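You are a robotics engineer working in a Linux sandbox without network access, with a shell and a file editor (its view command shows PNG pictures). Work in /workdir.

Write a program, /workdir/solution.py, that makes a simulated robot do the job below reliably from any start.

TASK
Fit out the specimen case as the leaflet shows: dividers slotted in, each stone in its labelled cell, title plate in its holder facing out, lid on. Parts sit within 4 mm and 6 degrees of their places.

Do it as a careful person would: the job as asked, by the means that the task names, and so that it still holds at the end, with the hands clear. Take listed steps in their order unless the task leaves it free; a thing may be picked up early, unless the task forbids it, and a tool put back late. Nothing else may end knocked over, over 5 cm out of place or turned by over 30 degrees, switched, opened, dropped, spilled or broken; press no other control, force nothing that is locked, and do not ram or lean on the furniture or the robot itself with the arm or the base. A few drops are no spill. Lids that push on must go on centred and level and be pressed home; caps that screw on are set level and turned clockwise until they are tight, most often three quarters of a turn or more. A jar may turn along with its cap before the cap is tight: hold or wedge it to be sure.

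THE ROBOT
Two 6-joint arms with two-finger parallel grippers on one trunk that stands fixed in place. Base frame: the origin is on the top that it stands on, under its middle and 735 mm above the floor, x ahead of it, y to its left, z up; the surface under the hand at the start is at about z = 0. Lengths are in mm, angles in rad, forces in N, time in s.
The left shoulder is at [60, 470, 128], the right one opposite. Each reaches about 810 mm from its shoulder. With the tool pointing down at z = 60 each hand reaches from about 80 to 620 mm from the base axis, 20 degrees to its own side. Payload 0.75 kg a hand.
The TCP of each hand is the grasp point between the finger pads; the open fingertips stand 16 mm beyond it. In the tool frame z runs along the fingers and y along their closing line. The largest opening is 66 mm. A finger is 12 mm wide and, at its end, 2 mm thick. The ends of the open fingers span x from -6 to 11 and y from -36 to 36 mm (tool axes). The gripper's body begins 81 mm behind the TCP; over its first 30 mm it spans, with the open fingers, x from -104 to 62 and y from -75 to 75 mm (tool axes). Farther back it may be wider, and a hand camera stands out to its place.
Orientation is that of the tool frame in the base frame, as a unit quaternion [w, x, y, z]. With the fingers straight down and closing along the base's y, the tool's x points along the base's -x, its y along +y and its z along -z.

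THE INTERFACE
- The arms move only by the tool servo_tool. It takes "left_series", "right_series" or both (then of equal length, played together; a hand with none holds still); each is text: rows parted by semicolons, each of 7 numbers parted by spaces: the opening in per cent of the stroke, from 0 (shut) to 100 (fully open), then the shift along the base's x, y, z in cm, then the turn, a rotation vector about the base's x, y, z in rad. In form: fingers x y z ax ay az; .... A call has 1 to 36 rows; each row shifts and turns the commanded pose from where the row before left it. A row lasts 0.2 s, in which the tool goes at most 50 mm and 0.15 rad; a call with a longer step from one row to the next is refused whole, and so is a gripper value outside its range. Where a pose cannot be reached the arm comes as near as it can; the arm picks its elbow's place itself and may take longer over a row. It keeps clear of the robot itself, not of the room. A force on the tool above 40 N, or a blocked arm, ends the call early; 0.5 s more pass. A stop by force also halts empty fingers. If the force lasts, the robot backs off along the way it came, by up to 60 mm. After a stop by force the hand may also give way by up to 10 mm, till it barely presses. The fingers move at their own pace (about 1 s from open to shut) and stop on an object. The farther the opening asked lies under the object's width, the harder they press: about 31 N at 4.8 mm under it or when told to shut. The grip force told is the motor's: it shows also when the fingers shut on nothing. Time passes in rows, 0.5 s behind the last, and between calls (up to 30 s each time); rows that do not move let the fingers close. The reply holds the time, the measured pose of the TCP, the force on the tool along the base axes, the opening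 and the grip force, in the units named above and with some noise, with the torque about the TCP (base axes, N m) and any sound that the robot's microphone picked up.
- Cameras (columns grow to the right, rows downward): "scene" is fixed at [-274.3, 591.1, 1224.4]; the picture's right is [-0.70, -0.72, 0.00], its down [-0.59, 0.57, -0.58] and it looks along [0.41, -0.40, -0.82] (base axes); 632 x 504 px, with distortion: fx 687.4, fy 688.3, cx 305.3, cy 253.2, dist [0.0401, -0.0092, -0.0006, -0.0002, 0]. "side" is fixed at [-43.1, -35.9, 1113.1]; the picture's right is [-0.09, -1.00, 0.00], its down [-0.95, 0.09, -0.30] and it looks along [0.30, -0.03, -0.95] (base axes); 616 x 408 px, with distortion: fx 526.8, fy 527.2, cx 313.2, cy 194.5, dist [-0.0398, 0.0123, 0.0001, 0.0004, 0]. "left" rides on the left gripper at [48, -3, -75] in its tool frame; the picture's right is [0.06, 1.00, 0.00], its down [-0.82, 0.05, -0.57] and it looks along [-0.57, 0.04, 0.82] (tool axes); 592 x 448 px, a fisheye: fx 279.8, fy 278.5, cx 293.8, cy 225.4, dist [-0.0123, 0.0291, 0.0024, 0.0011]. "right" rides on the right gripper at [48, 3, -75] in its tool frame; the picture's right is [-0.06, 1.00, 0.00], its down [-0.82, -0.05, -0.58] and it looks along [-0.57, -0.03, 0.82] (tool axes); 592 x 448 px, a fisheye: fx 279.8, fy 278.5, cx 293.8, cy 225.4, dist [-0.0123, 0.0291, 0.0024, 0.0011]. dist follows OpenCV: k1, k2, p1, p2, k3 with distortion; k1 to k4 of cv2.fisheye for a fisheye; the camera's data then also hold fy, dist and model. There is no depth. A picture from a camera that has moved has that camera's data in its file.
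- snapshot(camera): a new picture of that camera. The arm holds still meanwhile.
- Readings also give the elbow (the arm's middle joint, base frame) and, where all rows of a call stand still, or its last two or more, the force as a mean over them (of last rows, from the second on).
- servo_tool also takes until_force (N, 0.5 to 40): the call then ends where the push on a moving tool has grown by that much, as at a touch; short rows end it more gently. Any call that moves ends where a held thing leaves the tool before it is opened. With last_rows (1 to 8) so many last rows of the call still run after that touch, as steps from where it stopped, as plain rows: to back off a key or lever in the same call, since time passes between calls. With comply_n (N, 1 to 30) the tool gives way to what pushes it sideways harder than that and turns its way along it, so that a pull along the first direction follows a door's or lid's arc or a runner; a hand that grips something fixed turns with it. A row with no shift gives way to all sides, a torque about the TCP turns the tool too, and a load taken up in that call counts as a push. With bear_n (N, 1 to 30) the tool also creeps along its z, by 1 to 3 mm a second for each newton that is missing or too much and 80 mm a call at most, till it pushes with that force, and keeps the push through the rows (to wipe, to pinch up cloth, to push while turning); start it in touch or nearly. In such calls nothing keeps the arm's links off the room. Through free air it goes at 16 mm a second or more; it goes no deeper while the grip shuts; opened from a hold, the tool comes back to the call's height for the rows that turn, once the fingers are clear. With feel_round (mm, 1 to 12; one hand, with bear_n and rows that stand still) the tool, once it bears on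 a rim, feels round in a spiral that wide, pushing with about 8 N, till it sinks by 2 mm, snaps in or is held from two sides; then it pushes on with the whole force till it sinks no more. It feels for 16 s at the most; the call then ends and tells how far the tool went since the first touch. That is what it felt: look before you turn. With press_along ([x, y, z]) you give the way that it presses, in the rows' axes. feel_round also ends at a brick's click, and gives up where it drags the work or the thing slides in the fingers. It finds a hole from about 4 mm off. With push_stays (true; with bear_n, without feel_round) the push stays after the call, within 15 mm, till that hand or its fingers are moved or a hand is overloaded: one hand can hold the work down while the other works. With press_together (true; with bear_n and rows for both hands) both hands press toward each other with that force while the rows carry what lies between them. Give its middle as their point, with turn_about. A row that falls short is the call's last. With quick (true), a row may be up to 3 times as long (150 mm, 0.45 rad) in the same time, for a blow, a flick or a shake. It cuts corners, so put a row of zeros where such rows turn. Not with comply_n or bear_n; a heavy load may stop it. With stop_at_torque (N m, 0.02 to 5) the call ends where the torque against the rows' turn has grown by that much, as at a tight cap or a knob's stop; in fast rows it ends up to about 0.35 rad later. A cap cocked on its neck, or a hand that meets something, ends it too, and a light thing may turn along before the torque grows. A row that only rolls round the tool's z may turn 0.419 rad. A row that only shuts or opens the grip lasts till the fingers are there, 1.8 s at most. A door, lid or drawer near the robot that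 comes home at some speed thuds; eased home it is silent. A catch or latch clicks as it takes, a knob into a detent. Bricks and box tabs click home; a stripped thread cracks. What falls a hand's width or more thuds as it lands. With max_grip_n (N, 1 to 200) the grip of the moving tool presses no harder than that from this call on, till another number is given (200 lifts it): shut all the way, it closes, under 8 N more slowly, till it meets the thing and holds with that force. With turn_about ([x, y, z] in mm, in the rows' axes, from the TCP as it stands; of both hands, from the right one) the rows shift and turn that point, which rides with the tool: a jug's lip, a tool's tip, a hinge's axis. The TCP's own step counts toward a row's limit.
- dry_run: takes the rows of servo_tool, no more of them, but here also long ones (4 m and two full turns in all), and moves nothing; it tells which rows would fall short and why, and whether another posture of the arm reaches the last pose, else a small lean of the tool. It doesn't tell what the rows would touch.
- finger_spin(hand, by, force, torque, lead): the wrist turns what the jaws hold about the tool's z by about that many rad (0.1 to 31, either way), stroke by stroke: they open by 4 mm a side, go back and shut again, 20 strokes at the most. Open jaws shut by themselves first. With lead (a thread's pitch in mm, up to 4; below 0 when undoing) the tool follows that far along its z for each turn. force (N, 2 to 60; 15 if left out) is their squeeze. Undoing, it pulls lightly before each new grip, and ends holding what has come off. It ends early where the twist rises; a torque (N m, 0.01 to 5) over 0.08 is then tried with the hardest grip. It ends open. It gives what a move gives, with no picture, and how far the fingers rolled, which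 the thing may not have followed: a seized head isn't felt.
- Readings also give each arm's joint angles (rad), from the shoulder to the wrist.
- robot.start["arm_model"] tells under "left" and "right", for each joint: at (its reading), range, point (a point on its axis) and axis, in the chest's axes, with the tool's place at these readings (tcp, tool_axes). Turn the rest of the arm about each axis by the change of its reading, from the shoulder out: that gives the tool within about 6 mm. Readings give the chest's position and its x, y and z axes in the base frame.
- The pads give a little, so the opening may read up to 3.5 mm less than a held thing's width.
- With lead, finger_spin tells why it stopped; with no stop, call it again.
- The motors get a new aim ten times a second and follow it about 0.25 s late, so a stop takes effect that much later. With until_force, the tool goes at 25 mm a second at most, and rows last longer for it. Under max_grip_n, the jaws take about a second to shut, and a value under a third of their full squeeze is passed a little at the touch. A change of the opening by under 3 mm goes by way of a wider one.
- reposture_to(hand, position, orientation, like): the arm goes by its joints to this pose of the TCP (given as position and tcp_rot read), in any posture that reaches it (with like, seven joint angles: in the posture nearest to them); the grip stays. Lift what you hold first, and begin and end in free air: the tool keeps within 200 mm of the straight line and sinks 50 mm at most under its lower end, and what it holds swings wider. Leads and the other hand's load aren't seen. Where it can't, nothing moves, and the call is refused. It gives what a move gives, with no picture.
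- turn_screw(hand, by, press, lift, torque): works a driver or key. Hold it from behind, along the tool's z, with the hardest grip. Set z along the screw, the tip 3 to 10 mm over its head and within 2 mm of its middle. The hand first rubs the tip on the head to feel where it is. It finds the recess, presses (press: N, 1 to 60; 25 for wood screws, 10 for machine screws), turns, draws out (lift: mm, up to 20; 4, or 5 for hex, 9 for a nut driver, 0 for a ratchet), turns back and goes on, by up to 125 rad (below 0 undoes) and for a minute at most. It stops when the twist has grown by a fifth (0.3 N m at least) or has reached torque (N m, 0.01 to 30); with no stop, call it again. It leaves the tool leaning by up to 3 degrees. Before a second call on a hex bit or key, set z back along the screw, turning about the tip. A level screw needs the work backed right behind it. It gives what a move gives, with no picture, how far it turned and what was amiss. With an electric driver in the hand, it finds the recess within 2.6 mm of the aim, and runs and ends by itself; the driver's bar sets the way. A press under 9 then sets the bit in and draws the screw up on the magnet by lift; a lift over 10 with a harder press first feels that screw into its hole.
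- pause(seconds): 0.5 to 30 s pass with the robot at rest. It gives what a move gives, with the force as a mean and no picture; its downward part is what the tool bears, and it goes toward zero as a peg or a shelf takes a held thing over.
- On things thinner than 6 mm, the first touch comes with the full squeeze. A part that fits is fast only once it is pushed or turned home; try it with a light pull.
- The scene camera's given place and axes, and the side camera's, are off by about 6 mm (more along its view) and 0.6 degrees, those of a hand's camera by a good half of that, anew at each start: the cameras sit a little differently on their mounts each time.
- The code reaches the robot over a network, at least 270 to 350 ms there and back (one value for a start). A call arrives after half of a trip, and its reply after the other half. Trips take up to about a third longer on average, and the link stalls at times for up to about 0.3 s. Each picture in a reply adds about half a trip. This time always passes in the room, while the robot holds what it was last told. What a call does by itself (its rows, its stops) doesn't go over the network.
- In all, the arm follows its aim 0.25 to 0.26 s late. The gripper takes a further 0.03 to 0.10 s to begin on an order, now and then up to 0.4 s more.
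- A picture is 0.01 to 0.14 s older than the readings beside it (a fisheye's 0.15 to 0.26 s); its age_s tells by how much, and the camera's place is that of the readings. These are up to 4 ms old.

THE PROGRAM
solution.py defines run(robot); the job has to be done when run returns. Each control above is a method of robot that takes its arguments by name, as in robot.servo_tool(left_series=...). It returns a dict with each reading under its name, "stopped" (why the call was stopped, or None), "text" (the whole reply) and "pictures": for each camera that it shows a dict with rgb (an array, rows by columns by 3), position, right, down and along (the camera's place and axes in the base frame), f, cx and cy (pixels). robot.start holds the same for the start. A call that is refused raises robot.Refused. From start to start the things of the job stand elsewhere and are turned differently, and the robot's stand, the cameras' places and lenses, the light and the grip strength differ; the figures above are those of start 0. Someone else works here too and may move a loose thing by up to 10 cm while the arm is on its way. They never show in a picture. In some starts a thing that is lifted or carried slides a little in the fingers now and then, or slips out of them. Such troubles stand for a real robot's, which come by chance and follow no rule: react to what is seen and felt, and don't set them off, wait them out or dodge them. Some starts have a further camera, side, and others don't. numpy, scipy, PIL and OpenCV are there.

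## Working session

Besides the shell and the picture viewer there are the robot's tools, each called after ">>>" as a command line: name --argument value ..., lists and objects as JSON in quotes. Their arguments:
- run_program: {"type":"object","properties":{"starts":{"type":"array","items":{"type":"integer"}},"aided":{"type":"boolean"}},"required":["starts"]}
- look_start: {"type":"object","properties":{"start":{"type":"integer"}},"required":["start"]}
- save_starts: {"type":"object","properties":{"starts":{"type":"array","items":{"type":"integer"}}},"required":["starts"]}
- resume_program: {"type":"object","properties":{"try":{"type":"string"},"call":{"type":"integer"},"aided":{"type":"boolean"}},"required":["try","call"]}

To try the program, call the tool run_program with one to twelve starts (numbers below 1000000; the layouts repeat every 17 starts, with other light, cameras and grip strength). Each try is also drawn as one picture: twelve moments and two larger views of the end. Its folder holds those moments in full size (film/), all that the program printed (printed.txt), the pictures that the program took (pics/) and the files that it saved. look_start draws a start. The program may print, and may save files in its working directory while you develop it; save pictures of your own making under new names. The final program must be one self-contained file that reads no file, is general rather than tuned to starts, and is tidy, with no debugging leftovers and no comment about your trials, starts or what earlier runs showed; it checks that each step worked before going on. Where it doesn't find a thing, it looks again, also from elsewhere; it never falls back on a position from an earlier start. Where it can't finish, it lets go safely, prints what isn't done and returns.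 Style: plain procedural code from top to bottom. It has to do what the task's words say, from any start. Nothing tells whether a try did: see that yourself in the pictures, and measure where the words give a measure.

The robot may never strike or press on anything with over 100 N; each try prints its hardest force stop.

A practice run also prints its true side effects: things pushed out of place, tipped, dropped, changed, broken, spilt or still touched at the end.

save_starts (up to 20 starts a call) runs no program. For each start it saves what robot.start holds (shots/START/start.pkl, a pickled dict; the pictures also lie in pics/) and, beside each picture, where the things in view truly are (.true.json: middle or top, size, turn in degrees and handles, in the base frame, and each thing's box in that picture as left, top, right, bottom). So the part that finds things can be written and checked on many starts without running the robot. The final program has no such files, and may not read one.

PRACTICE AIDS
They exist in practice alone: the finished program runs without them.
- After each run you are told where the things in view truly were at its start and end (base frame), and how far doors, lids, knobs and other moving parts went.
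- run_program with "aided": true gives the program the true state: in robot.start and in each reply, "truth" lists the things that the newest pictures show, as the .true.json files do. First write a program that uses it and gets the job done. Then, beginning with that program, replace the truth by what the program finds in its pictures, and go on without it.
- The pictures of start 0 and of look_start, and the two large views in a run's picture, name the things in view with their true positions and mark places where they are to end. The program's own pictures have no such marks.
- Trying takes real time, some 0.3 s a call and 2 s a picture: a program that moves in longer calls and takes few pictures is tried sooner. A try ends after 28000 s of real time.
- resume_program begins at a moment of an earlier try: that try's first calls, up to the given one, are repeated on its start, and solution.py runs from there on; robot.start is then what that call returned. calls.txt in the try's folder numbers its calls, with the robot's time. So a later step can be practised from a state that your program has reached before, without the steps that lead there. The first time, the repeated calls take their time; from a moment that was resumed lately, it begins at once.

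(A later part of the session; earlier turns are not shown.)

>>> run_program --starts '[127,110,25,8,126,139,136]'

```text
start 127: the program ran to its end; ended at 321 s after 115 calls; force stops 0; side effects: none; picture: runs/020_start127/film.png
truly, at the start (base frame, mm): specimen case middle [397.0, -50.0, 35.0], turned -90.0 degrees; short divider middle [520.0, -350.0, 22.0], turned -90.0 degrees; short divider middle [480.0, -350.0, 22.0], turned -90.0 degrees; short divider middle [440.0, -350.0, 22.0], turned -90.0 degrees; long divider middle [250.0, 245.0, 22.0], turned -90.0 degrees; long divider middle [305.0, 245.0, 22.0], turned -90.0 degrees; amethyst cluster middle [137.0, -112.0, 14.0], turned -102.0 degrees; pyrite cube middle [446.0, -228.0, 22.0], turned -86.0 degrees; malachite pebble middle [100.0, -282.0, 11.0], turned -83.0 degrees; quartz crystal middle [207.0, -271.0, 10.0], turned -95.0 degrees; jasper pebble middle [231.0, -547.0, 12.0], turned -37.0 degrees; fossil ammonite middle [161.0, -187.0, 8.0], turned -60.0 degrees; sodalite stone middle [378.0, -310.0, 22.0], turned -168.0 degrees; sulphur lump middle [248.0, -11.0, 22.0], turned -172.0 degrees; obsidian stone middle [399.0, -378.0, 20.0], turned 32.0 degrees; rose quartz middle [676.0, -310.0, 13.0], turned 4.0 degrees
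truly, at the end (base frame, mm): specimen case middle [397.0, -50.0, 35.0], turned -90.0 degrees; short divider middle [520.0, -350.0, 22.0], turned -90.0 degrees; short divider middle [480.0, -350.0, 22.0], turned -90.0 degrees; short divider middle [440.0, -350.0, 22.0], turned -90.0 degrees; long divider middle [250.0, 245.0, 22.0], turned -90.0 degrees; long divider middle [305.0, 245.0, 22.0], turned -90.0 degrees; amethyst cluster middle [137.0, -112.0, 14.0], turned -102.0 degrees; pyrite cube middle [446.0, -228.0, 22.0], turned -86.0 degrees; malachite pebble middle [100.0, -282.0, 11.0], turned -83.0 degrees; quartz crystal middle [458.0, -148.0, 29.0], turned -90.0 degrees; jasper pebble middle [231.0, -547.0, 12.0], turned -37.0 degrees; fossil ammonite middle [161.0, -187.0, 8.0], turned -60.0 degrees; sodalite stone middle [378.0, -310.0, 22.0], turned -168.0 degrees; sulphur lump middle [248.0, -11.0, 22.0], turned -172.0 degrees; obsidian stone middle [399.0, -378.0, 20.0], turned 32.0 degrees; rose quartz middle [676.0, -310.0, 13.0], turned 4.0 degrees
[88] near edge [('quartz crystal', 3), ('carnelian', 25), ('sulphur', 37), ('jasper', 45)]

start 110: the program ran to its end; ended at 354 s after 130 calls; force stops 0; side effects: none; picture: runs/020_start110/film.png
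truly, at the start (base frame, mm): specimen case middle [397.0, -50.0, 35.0], turned -90.0 degrees; short divider middle [520.0, -350.0, 22.0], turned -90.0 degrees; short divider middle [480.0, -350.0, 22.0], turned -90.0 degrees; short divider middle [440.0, -350.0, 22.0], turned -90.0 degrees; long divider middle [250.0, 245.0, 22.0], turned -90.0 degrees; long divider middle [305.0, 245.0, 22.0], turned -90.0 degrees; amethyst cluster middle [137.0, -112.0, 14.0], turned -102.0 degrees; pyrite cube middle [446.0, -228.0, 22.0], turned -86.0 degrees; malachite pebble middle [100.0, -282.0, 11.0], turned -83.0 degrees; quartz crystal middle [207.0, -271.0, 10.0], turned -95.0 degrees; jasper pebble middle [231.0, -547.0, 12.0], turned -37.0 degrees; fossil ammonite middle [161.0, -187.0, 8.0], turned -60.0 degrees; sodalite stone middle [378.0, -310.0, 22.0], turned -168.0 degrees; sulphur lump middle [248.0, -11.0, 22.0], turned -172.0 degrees; obsidian stone middle [399.0, -378.0, 20.0], turned 32.0 degrees; rose quartz middle [676.0, -310.0, 13.0], turned 4.0 degrees
truly, at the end (base frame, mm): specimen case middle [397.0, -50.0, 35.0], turned -90.0 degrees; short divider middle [520.0, -350.0, 22.0], turned -90.0 degrees; short divider middle [480.0, -350.0, 22.0], turned -90.0 degrees; short divider middle [440.0, -350.0, 22.0], turned -90.0 degrees; long divider middle [250.0, 245.0, 22.0], turned -90.0 degrees; long divider middle [305.0, 245.0, 22.0], turned -90.0 degrees; amethyst cluster middle [137.0, -112.0, 14.0], turned -102.0 degrees; pyrite cube middle [446.0, -228.0, 22.0], turned -86.0 degrees; malachite pebble middle [100.0, -282.0, 11.0], turned -83.0 degrees; quartz crystal middle [461.0, -145.0, 29.0], turned -90.0 degrees; jasper pebble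 middle [231.0, -547.0, 12.0], turned -37.0 degrees; fossil ammonite middle [161.0, -187.0, 8.0], turned -60.0 degrees; sodalite stone middle [378.0, -310.0, 22.0], turned -168.0 degrees; sulphur lump middle [248.0, -11.0, 22.0], turned -172.0 degrees; obsidian stone middle [399.0, -378.0, 20.0], turned 32.0 degrees; rose quartz middle [676.0, -310.0, 13.0], turned 4.0 degrees
[86] near edge [('quartz crystal', 3), ('carnelian', 25), ('sulphur', 37), ('jasper', 46)]
[103] quartz crystal: the quartz crystal has slipped out of the fingers

start 25: the program ran to its end; ended at 319 s after 116 calls; force stops 0; side effects: none; picture: runs/020_start25/film.png
truly, at the start (base frame, mm): specimen case middle [397.0, -50.0, 35.0], turned -90.0 degrees; short divider middle [520.0, -350.0, 22.0], turned -90.0 degrees; short divider middle [480.0, -350.0, 22.0], turned -90.0 degrees; short divider middle [440.0, -350.0, 22.0], turned -90.0 degrees; long divider middle [250.0, 245.0, 22.0], turned -90.0 degrees; long divider middle [305.0, 245.0, 22.0], turned -90.0 degrees; amethyst cluster middle [137.0, -112.0, 14.0], turned -102.0 degrees; pyrite cube middle [446.0, -228.0, 22.0], turned -86.0 degrees; malachite pebble middle [100.0, -282.0, 11.0], turned -83.0 degrees; quartz crystal middle [207.0, -271.0, 10.0], turned -95.0 degrees; jasper pebble middle [231.0, -547.0, 12.0], turned -37.0 degrees; fossil ammonite middle [161.0, -187.0, 8.0], turned -60.0 degrees; sodalite stone middle [378.0, -310.0, 22.0], turned -168.0 degrees; sulphur lump middle [248.0, -11.0, 22.0], turned -172.0 degrees; obsidian stone middle [399.0, -378.0, 20.0], turned 32.0 degrees; rose quartz middle [676.0, -310.0, 13.0], turned 4.0 degrees
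truly, at the end (base frame, mm): specimen case middle [397.0, -50.0, 35.0], turned -90.0 degrees; short divider middle [520.0, -350.0, 22.0], turned -90.0 degrees; short divider middle [480.0, -350.0, 22.0], turned -90.0 degrees; short divider middle [440.0, -350.0, 22.0], turned -90.0 degrees; long divider middle [250.0, 245.0, 22.0], turned -90.0 degrees; long divider middle [305.0, 245.0, 22.0], turned -90.0 degrees; amethyst cluster middle [137.0, -112.0, 14.0], turned -102.0 degrees; pyrite cube middle [446.0, -228.0, 22.0], turned -86.0 degrees; malachite pebble middle [100.0, -282.0, 11.0], turned -83.0 degrees; quartz crystal middle [460.0, -146.0, 29.0], turned -90.0 degrees; jasper pebble middle [231.0, -547.0, 12.0], turned -37.0 degrees; fossil ammonite middle [161.0, -187.0, 8.0], turned -60.0 degrees; sodalite stone middle [378.0, -310.0, 22.0], turned -168.0 degrees; sulphur lump middle [248.0, -11.0, 22.0], turned -172.0 degrees; obsidian stone middle [399.0, -378.0, 20.0], turned 32.0 degrees; rose quartz middle [676.0, -310.0, 13.0], turned 4.0 degrees
[88] near edge [('quartz crystal', 3), ('carnelian', 26), ('sulphur', 39), ('jasper', 45)]

start 8: the program ran to its end; ended at 319 s after 115 calls; force stops 0; side effects: none; picture: runs/020_start8/film.png
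truly, at the start (base frame, mm): specimen case middle [397.0, -50.0, 35.0], turned -90.0 degrees; short divider middle [520.0, -350.0, 22.0], turned -90.0 degrees; short divider middle [480.0, -350.0, 22.0], turned -90.0 degrees; short divider middle [440.0, -350.0, 22.0], turned -90.0 degrees; long divider middle [250.0, 245.0, 22.0], turned -90.0 degrees; long divider middle [305.0, 245.0, 22.0], turned -90.0 degrees; amethyst cluster middle [137.0, -112.0, 14.0], turned -102.0 degrees; pyrite cube middle [446.0, -228.0, 22.0], turned -86.0 degrees; malachite pebble middle [100.0, -282.0, 11.0], turned -83.0 degrees; quartz crystal middle [207.0, -271.0, 10.0], turned -95.0 degrees; jasper pebble middle [231.0, -547.0, 12.0], turned -37.0 degrees; fossil ammonite middle [161.0, -187.0, 8.0], turned -60.0 degrees; sodalite stone middle [378.0, -310.0, 22.0], turned -168.0 degrees; sulphur lump middle [248.0, -11.0, 22.0], turned -172.0 degrees; obsidian stone middle [399.0, -378.0, 20.0], turned 32.0 degrees; rose quartz middle [676.0, -310.0, 13.0], turned 4.0 degrees
truly, at the end (base frame, mm): specimen case middle [397.0, -50.0, 35.0], turned -90.0 degrees; short divider middle [520.0, -350.0, 22.0], turned -90.0 degrees; short divider middle [480.0, -350.0, 22.0], turned -90.0 degrees; short divider middle [440.0, -350.0, 22.0], turned -90.0 degrees; long divider middle [250.0, 245.0, 22.0], turned -90.0 degrees; long divider middle [305.0, 245.0, 22.0], turned -90.0 degrees; amethyst cluster middle [137.0, -112.0, 14.0], turned -102.0 degrees; pyrite cube middle [446.0, -228.0, 22.0], turned -86.0 degrees; malachite pebble middle [100.0, -282.0, 11.0], turned -83.0 degrees; quartz crystal middle [458.0, -147.0, 29.0], turned -90.0 degrees; jasper pebble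 middle [231.0, -547.0, 12.0], turned -37.0 degrees; fossil ammonite middle [161.0, -187.0, 8.0], turned -60.0 degrees; sodalite stone middle [378.0, -310.0, 22.0], turned -168.0 degrees; sulphur lump middle [248.0, -11.0, 22.0], turned -172.0 degrees; obsidian stone middle [399.0, -378.0, 20.0], turned 32.0 degrees; rose quartz middle [676.0, -310.0, 13.0], turned 4.0 degrees
[88] near edge [('quartz crystal', 4), ('carnelian', 25), ('sulphur', 37), ('jasper', 45)]

start 126: the program ran to its end; ended at 288 s after 106 calls; force stops 0; side effects: none; picture: runs/020_start126/film.png
truly, at the start (base frame, mm): specimen case middle [397.0, 50.0, 35.0], turned -90.0 degrees; short divider middle [520.0, -250.0, 22.0], turned -90.0 degrees; short divider middle [480.0, -250.0, 22.0], turned -90.0 degrees; short divider middle [440.0, -250.0, 22.0], turned -90.0 degrees; long divider middle [250.0, 345.0, 22.0], turned -90.0 degrees; long divider middle [305.0, 345.0, 22.0], turned -90.0 degrees; amethyst cluster middle [385.0, -352.0, 23.0], turned -45.0 degrees; pyrite cube middle [195.0, -357.0, 12.0], turned -78.0 degrees; malachite pebble middle [591.0, -234.0, 11.0], turned -146.0 degrees; quartz crystal middle [201.0, -54.0, 10.0], turned 107.0 degrees; jasper pebble middle [364.0, -275.0, 21.0], turned 128.0 degrees; fossil ammonite middle [350.0, -143.0, 17.0], turned 144.0 degrees; sodalite stone middle [169.0, 12.0, 13.0], turned -153.0 degrees; sulphur lump middle [266.0, -335.0, 22.0], turned -154.0 degrees; obsidian stone middle [341.0, -463.0, 11.0], turned 111.0 degrees; rose quartz middle [411.0, -468.0, 13.0], turned -151.0 degrees
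truly, at the end (base frame, mm): specimen case middle [397.0, 50.0, 35.0], turned -90.0 degrees; short divider middle [520.0, -250.0, 22.0], turned -90.0 degrees; short divider middle [480.0, -250.0, 22.0], turned -90.0 degrees; short divider middle [440.0, -250.0, 22.0], turned -90.0 degrees; long divider middle [250.0, 345.0, 22.0], turned -90.0 degrees; long divider middle [305.0, 345.0, 22.0], turned -90.0 degrees; amethyst cluster middle [385.0, -352.0, 23.0], turned -45.0 degrees; pyrite cube middle [195.0, -357.0, 12.0], turned -78.0 degrees; malachite pebble middle [591.0, -234.0, 11.0], turned -146.0 degrees; quartz crystal middle [460.0, -35.0, 29.0], turned 89.0 degrees; jasper pebble middle [364.0, -275.0, 21.0], turned 128.0 degrees; fossil ammonite middle [350.0, -143.0, 17.0], turned 144.0 degrees; sodalite stone middle [169.0, 12.0, 13.0], turned -153.0 degrees; sulphur lump middle [266.0, -335.0, 22.0], turned -154.0 degrees; obsidian stone middle [341.0, -463.0, 11.0], turned 111.0 degrees; rose quartz middle [411.0, -468.0, 13.0], turned -151.0 degrees
[86] near edge [('quartz crystal', 7), ('pyrite', 13), ('carnelian', 31), ('fossil urchin', 33)]

start 139: the program ran to its end; ended at 311 s after 115 calls; force stops 0; side effects: none; picture: runs/020_start139/film.png
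truly, at the start (base frame, mm): specimen case middle [402.0, -115.0, 35.0], turned -4.0 degrees; short divider middle [520.0, -350.0, 22.0], turned -90.0 degrees; short divider middle [480.0, -350.0, 22.0], turned -90.0 degrees; short divider middle [440.0, -350.0, 22.0], turned -90.0 degrees; long divider middle [250.0, 245.0, 22.0], turned -90.0 degrees; long divider middle [305.0, 245.0, 22.0], turned -90.0 degrees; amethyst cluster middle [179.0, -185.0, 14.0], turned -31.0 degrees; pyrite cube middle [207.0, -448.0, 17.0], turned -119.0 degrees; malachite pebble middle [150.0, -114.0, 11.0], turned -108.0 degrees; quartz crystal middle [164.0, 49.0, 10.0], turned -40.0 degrees; jasper pebble middle [389.0, -412.0, 21.0], turned -149.0 degrees; fossil ammonite middle [214.0, -380.0, 15.0], turned -111.0 degrees; sodalite stone middle [159.0, -334.0, 13.0], turned -92.0 degrees; sulphur lump middle [579.0, -376.0, 13.0], turned -62.0 degrees; obsidian stone middle [366.0, -539.0, 11.0], turned 165.0 degrees; rose quartz middle [392.0, -266.0, 22.0], turned 72.0 degrees
truly, at the end (base frame, mm): specimen case middle [402.0, -115.0, 35.0], turned -4.0 degrees; short divider middle [520.0, -350.0, 22.0], turned -90.0 degrees; short divider middle [480.0, -350.0, 22.0], turned -90.0 degrees; short divider middle [440.0, -350.0, 22.0], turned -90.0 degrees; long divider middle [250.0, 245.0, 22.0], turned -90.0 degrees; long divider middle [305.0, 245.0, 22.0], turned -90.0 degrees; amethyst cluster middle [179.0, -185.0, 14.0], turned -31.0 degrees; pyrite cube middle [376.0, -52.0, 32.0], turned 175.0 degrees; malachite pebble middle [150.0, -114.0, 11.0], turned -108.0 degrees; quartz crystal middle [164.0, 49.0, 10.0], turned -40.0 degrees; jasper pebble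 middle [389.0, -412.0, 21.0], turned -149.0 degrees; fossil ammonite middle [371.0, -110.0, 27.0], turned -73.0 degrees; sodalite stone middle [159.0, -334.0, 13.0], turned -92.0 degrees; sulphur lump middle [579.0, -376.0, 13.0], turned -62.0 degrees; obsidian stone middle [366.0, -539.0, 11.0], turned 165.0 degrees; rose quartz middle [392.0, -266.0, 22.0], turned 72.0 degrees
[86] near edge [('pyrite', 2), ('ammonite', 5), ('sulphur', 27), ('amethyst', 31)]

start 136: the program ran to its end; ended at 282 s after 100 calls; force stops 0; side effects: none; picture: runs/020_start136/film.png
truly, at the start (base frame, mm): specimen case middle [397.0, 0.0, 35.0], turned -90.0 degrees; short divider middle [520.0, -300.0, 22.0], turned -90.0 degrees; short divider middle [480.0, -300.0, 22.0], turned -90.0 degrees; short divider middle [440.0, -300.0, 22.0], turned -90.0 degrees; long divider middle [250.0, 295.0, 22.0], turned -90.0 degrees; long divider middle [305.0, 295.0, 22.0], turned -90.0 degrees; amethyst cluster middle [227.0, -268.0, 23.0], turned -27.0 degrees; pyrite cube middle [429.0, -516.0, 13.0], turned -108.0 degrees; malachite pebble middle [393.0, -181.0, 20.0], turned 89.0 degrees; quartz crystal middle [171.0, -3.0, 10.0], turned -170.0 degrees; jasper pebble middle [296.0, -396.0, 21.0], turned -148.0 degrees; fossil ammonite middle [242.0, -517.0, 8.0], turned -178.0 degrees; sodalite stone middle [378.0, -260.0, 22.0], turned -168.0 degrees; sulphur lump middle [235.0, 1.0, 22.0], turned -3.0 degrees; obsidian stone middle [130.0, -205.0, 11.0], turned -28.0 degrees; rose quartz middle [115.0, -344.0, 13.0], turned 49.0 degrees
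truly, at the end (base frame, mm): specimen case middle [397.0, 0.0, 35.0], turned -90.0 degrees; short divider middle [520.0, -300.0, 22.0], turned -90.0 degrees; short divider middle [480.0, -300.0, 22.0], turned -90.0 degrees; short divider middle [440.0, -300.0, 22.0], turned -90.0 degrees; long divider middle [250.0, 295.0, 22.0], turned -90.0 degrees; long divider middle [305.0, 295.0, 22.0], turned -90.0 degrees; amethyst cluster middle [227.0, -268.0, 23.0], turned -27.0 degrees; pyrite cube middle [429.0, -516.0, 13.0], turned -108.0 degrees; malachite pebble middle [393.0, -181.0, 20.0], turned 89.0 degrees; quartz crystal middle [171.0, -3.0, 10.0], turned -170.0 degrees; jasper pebble middle [296.0, -396.0, 21.0], turned -148.0 degrees; fossil ammonite middle [242.0, -517.0, 8.0], turned -178.0 degrees; sodalite stone middle [378.0, -260.0, 22.0], turned -168.0 degrees; sulphur lump middle [235.0, 1.0, 22.0], turned -3.0 degrees; obsidian stone middle [130.0, -205.0, 11.0], turned -28.0 degrees; rose quartz middle [115.0, -344.0, 13.0], turned 49.0 degrees
[86] near edge [('carnelian', 2), ('amethyst', 18), ('sulphur', 26), ('quartz crystal', 33)]
```

```bash
cd /workdir/runs; for d in 020_*; do echo $d; awk '$1>=89' $d/diag.txt | egrep "grip|at \[|: " | cut -c1-120; done; cd ../dev; grep -n "" ../parts/30_room.py | sed -n 110,185p | cut -d: -f2-
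```

```text
020_start110
  91   grip right quartz crystal 42.5 42.1
 102   grip right quartz crystal 24.1 21.6
 103   [103] stopped: stopped in row 9 (right hand): the held thing left the tool; the commanded pose is now the measure
 103 quartz crystal: the quartz crystal has slipped out of the fingers
 119   grip right quartz crystal 24.2 21.6
 126   at [ 0.9 -0.3  0.4 -0.1  0.  -0.2] 1.0
020_start126
  94   grip right quartz crystal 25.1 21.6
 102   at [ 1.3  1.3  3.   0.3 -0.4  0.1] 1.0
020_start127
  93   grip right quartz crystal 41.6 42.7
 102   grip right quartz crystal 24.3 21.6
 110   at [-2.3 -1.2 -0.1 -0.   0.1 -0. ] 1.0
020_start136
  91   grip right carnelian 35.0 23.4
  96   at [ 0.8  0.  -0.5 -0.1 -0.  -0.2] 4.0
020_start139
  91   grip right pyrite 34.2 30.4
  96   at [ 0.7 -0.9  0.1 -0.3 -0.1 -0. ] 4.0
 103   grip right ammonite 40.5 36.7
 110   at [-0.   0.2 -0.5  0.1 -0.   0.1] 4.0
020_start25
  93   grip right quartz crystal 41.1 42.7
 105   grip right quartz crystal 23.8 21.6
 111   at [-1.1  0.   0.3 -0.1  0.1  0.2] 1.0
020_start8
  93   grip right quartz crystal 41.0 41.6
 105   grip right quartz crystal 24.1 21.4
 110   at [-0.1 -1.2  0.9 -0.2  0.1 -0. ] 1.0
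    return (radii > 0) | (np.arange(len(radii)) % 5 == 0)


def rest_joints(hand):
    return joints_for(hand, shift(260, 400 * SIDE[hand], 230) @ POINTING_DOWN)


def free_path(hand, goal):
    """A dense path of joint angles to the goal that keeps off everything known, or None."""
    start = arms[hand]['joints']

    def raised(joints, up, least=0.0):
        tool = tool_pose(hand, joints)
        for back in np.linspace(least, 0.4, 9):
            inward = (SHOULDER[hand][:2, 3] - tool[:2, 3]) * back
            higher = joints_for(hand, shift(*inward, up) @ tool)
            if joint_margin(higher) > 0:
                return higher
        return joints

    routes = [[]]
    for via in ([], [rest_joints(hand)]):
        for up, back in ((13, 0), (22, 0), (40, 0), (10, 0.25), (90, 0), (60, 0.25), (150, 0),
                         (120, 0.25)):
            first, last = raised(start, up, back), raised(goal, up, back)
            routes += [[*via, last], [first, *via], [first, *via, last]]
    ends = clearance(hand, [start, goal]) - 2
    for route in routes if ends[1] > 2 else ():
        corners = [start, *route, goal]
        path = np.vstack([np.linspace(a, b, 2 + int(np.abs(b - a) @ [40, 40, 30, 15, 15, 10]))
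                          for a, b in zip(corners, corners[1:])])
        places = links(hand, path)[1][:, :3, 3]
        wanted = np.minimum(ends[0] + length(places - places[0]) / 5,
                            ends[1] + length(places - places[-1]) / 5)
        if (clearance(hand, path) > np.minimum(wanted, 22)).all():
            return path
    return None


def travel(hand, goal):
    """Take the arm through free air to these joint angles; the other arm makes room."""
    other = OTHER[hand]
    path = free_path(hand, goal)
    crowded = path is None or arm_gap(hand, *arm_balls(hand, goal, present_balls(hand)))[0] < 50
    if crowded and not arms[other]['held']:
        aside = free_path(other, rest_joints(other))
        if aside is not None:
            follow(other, paced(other, aside, 40))
            path = free_path(hand, goal)
    if path is None:
        raise Trouble(f'the {hand} arm has no free way')
    if follow(hand, paced(hand, path, 24 if arms[hand]['held'] else 40)):
        raise Trouble(f'the {hand} arm was stopped on its way')


def rest(hand):
    if np.abs(arms[hand]['joints'] - rest_joints(hand)).max() > 0.1:
        travel(hand, rest_joints(hand))


def hover_pose(hand, tool):
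    """The tool pose above this one at which the hand and its load clear the case and the base."""
    balls = present_balls(hand)
    tool = shift(z=max(HOVER - (apply(tool, balls[:, :3])[:, 2] - balls[:, 3]).min(), 0)) @ tool
    outward = tool[:2, 3] - SHOULDER[hand][:2, 3]
    missing = max(35 - base_gap(hand, joints_for(hand, tool), balls)[0], 0)
    return shift(*outward / length(outward) * missing) @ tool


def rise(hand):
    """Lift a hand out from among the things on the table."""
    goal = hover_pose(hand, tool_pose(hand))
    if goal[2, 3] > tool_pose(hand)[2, 3] + 5 and slide(hand, goal, step=14):
        raise Trouble(f'the {hand} hand was stopped on its way up')
```

```bash
cd /workdir/dev; export OMP_NUM_THREADS=1; cp -r ../parts ../parts_021; cat build.py; python build.py final; cd ..; python -m py_compile solution.py; wc -l solution.py; awk 'length>100' solution.py | wc -l; grep -n "print(\|open(\|pickle\|truth\|LOG\|import " solution.py; sed -n 1,45p solution.py; grep -n "#" solution.py | grep -v "# ----" | cut -c1-130
```

```text
"""build.py [final | lib | extra files...] -> ../solution.py from parts; also lib.py for offline use"""
import sys,glob,re
src=''.join(open(f).read() for f in sorted(glob.glob('/workdir/parts/*.py')))
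open('/workdir/dev/lib.py','w').write(src)
clean=re.sub(r"(?m)^ *print\('   .*\n",'',src).rstrip()+'\n'
open('/workdir/dev/clean.py','w').write(clean)
if sys.argv[1:]==['final']: open('/workdir/solution.py','w').write(clean)
elif sys.argv[1:]!=['lib']:
    open('/workdir/solution.py','w').write(src.rstrip()+'\n'+''.join('\n\n'+open(f).read() for f in sys.argv[1:]))
2227 solution.py
0
12:import contextlib
13:import itertools
15:import cv2
16:import numpy as np
17:from scipy.optimize import least_squares, linear_sum_assignment
18:from scipy.spatial.transform import Rotation
1046:def footprint(pose, boxes, points, margin):
1061:    return np.any([footprint(*place, points, margin) for place in (*places, *blocks)], axis=0)
1113:        best[footprint(poses[-1] @ inverse(lie), [box(*core, (0, 0))], points, 8)
1302:    return np.select([footprint(things[name]['pose'], things[name]['shape']['boxes'], points, 0)
2182:            print(f'{name}: {trouble}')
2222:        print(f'The job cannot be begun: {trouble}')
2227:    print('Not in place: ' + ', '.join(undone) if undone else 'The case is fitted out and closed.')
"""Fit out the specimen case: the dividers, the stones, the title plate and the lid.

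The hand cameras first look over the table. The rings printed on the card in the case tell
how far the arms truly are from their readings; the parts are then found by their edges and
the stones by their colours and sizes. Each thing is looked at closely before it is gripped,
passed to the other hand if need be, put in, and counted as done only once a picture shows
it in its place. What has been moved or has slipped out is searched for and fetched again.

Lengths are in mm and angles in rad, unless degrees are named.
"""

import contextlib
import itertools

import cv2
import numpy as np
from scipy.optimize import least_squares, linear_sum_assignment
from scipy.spatial.transform import Rotation

cv2.setNumThreads(1)


class Trouble(Exception):
    """A step did not work out."""


class Lost(Trouble):
    """A thing was not found although the whole table has been searched."""


# --------------------------------------------------------------------------
# Poses: 4x4 matrices in mm, single or stacked
# --------------------------------------------------------------------------

def shift(x=0.0, y=0.0, z=0.0):
    pose = np.eye(4)
    pose[:3, 3] = x, y, z
    return pose


def shifts(places):
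    return np.array([shift(*place) for place in places])


def turn(axis, angle):
32:# Poses: 4x4 matrices in mm, single or stacked
98:# The arms
112:# Usual size of an arm's errors: six joint zeros, its stand, its camera's mount.
115:arms = {}       # for each hand: joints, opening, errors, held thing
116:things = {}     # for each thing that has been found: pose, shape
117:doubted = set()  # the things that are no longer where they were seen
118:rests = []      # pose and boxes of the blocks between which the strips stand at first
119:set_down = set()  # the things that have been left on the table on the way to their places
120:failed_grasps = []  # the poses of the TCP at which a grasp has failed
121:session = {}    # the robot
241:    # A small miss is partly chance, so only half of it is put down to the aim.
296:# Keeping clear of things
300:LOOSE_TOP, HOVER = 50.0, 74.0    # no way leads lower than the one; hands wait at the other
307:BASE_RADIUS, BASE_TOP = 108.0, 84.0     # the robot keeps each hand this far off its own arm's base
481:# Pictures from the hand cameras
484:# The angle from the tool's axis at which the fingers leave the picture free.
644:# The shapes of the job's things
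677:# The outline of the open fingers as a hand's camera sees it, in the tool frame.
683:# The case's frame lies on the middle of its card, x away from the plate holder.
687:# How much each cell's ring darkens the card in red, green and blue.
707:# The lid's frame lies on the middle of its top.
742:# The shelf beyond the mat's far right corner, in the frame of the mat.
744:# The leaflet's frame lies on the middle of its lower edge; it leans back along x.
752:# Fitting a thing's edges to pictures
863:# Finding the case's card, and learning the arms' errors from its rings
973:# Places for the camera in a look over the table: x, distance from the middle, bearing inward.
1034:# Searching for things by their outlines
1131:# Finding the stones and telling them apart
1137:# In the order of the cells: length, width and height; redness, blueness and lightness; and how
1138:# much those three vary with the light.
1238:        # Beside a pale stone, what has the tint of wood is a shadow or the border of the mat.
1357:# Knowing where everything is
1467:        # The edges of the case are easily taken for those of a part beside it.
1531:        # The lid's frame hides most of the case's edges from the hand that holds it.
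1540:    # Until it has been seen, the space beyond the hands counts as taken.
1561:# Choosing hands, grasps and ways to put things in
1564:FINGERTIPS = shift(-3, 0, -16)      # the TCP, seen from the middle of the fingertips
1566:# The title plate is let go leaning out, so that a finger has room between it and the case.
1605:        # It lies flat: the fingertips reach down beside it as far as there is room.
1792:# Taking hold, passing on and letting go
1795:BLANK_INK = 0.09    # the most print that the back of the title plate seems to bear
1906:    # A grasp counts as failed until it has lifted the thing.
1964:# Putting things into the case
2039:# The way of the title plate's left lower corner into the holder: down along the case's wall,
2040:# sideways against the holder's post, and level. Each row: x, y, z, and the plate's tip.
2191:# The job
2213:            # What has failed gets a second turn, once the others are out of the way.
```

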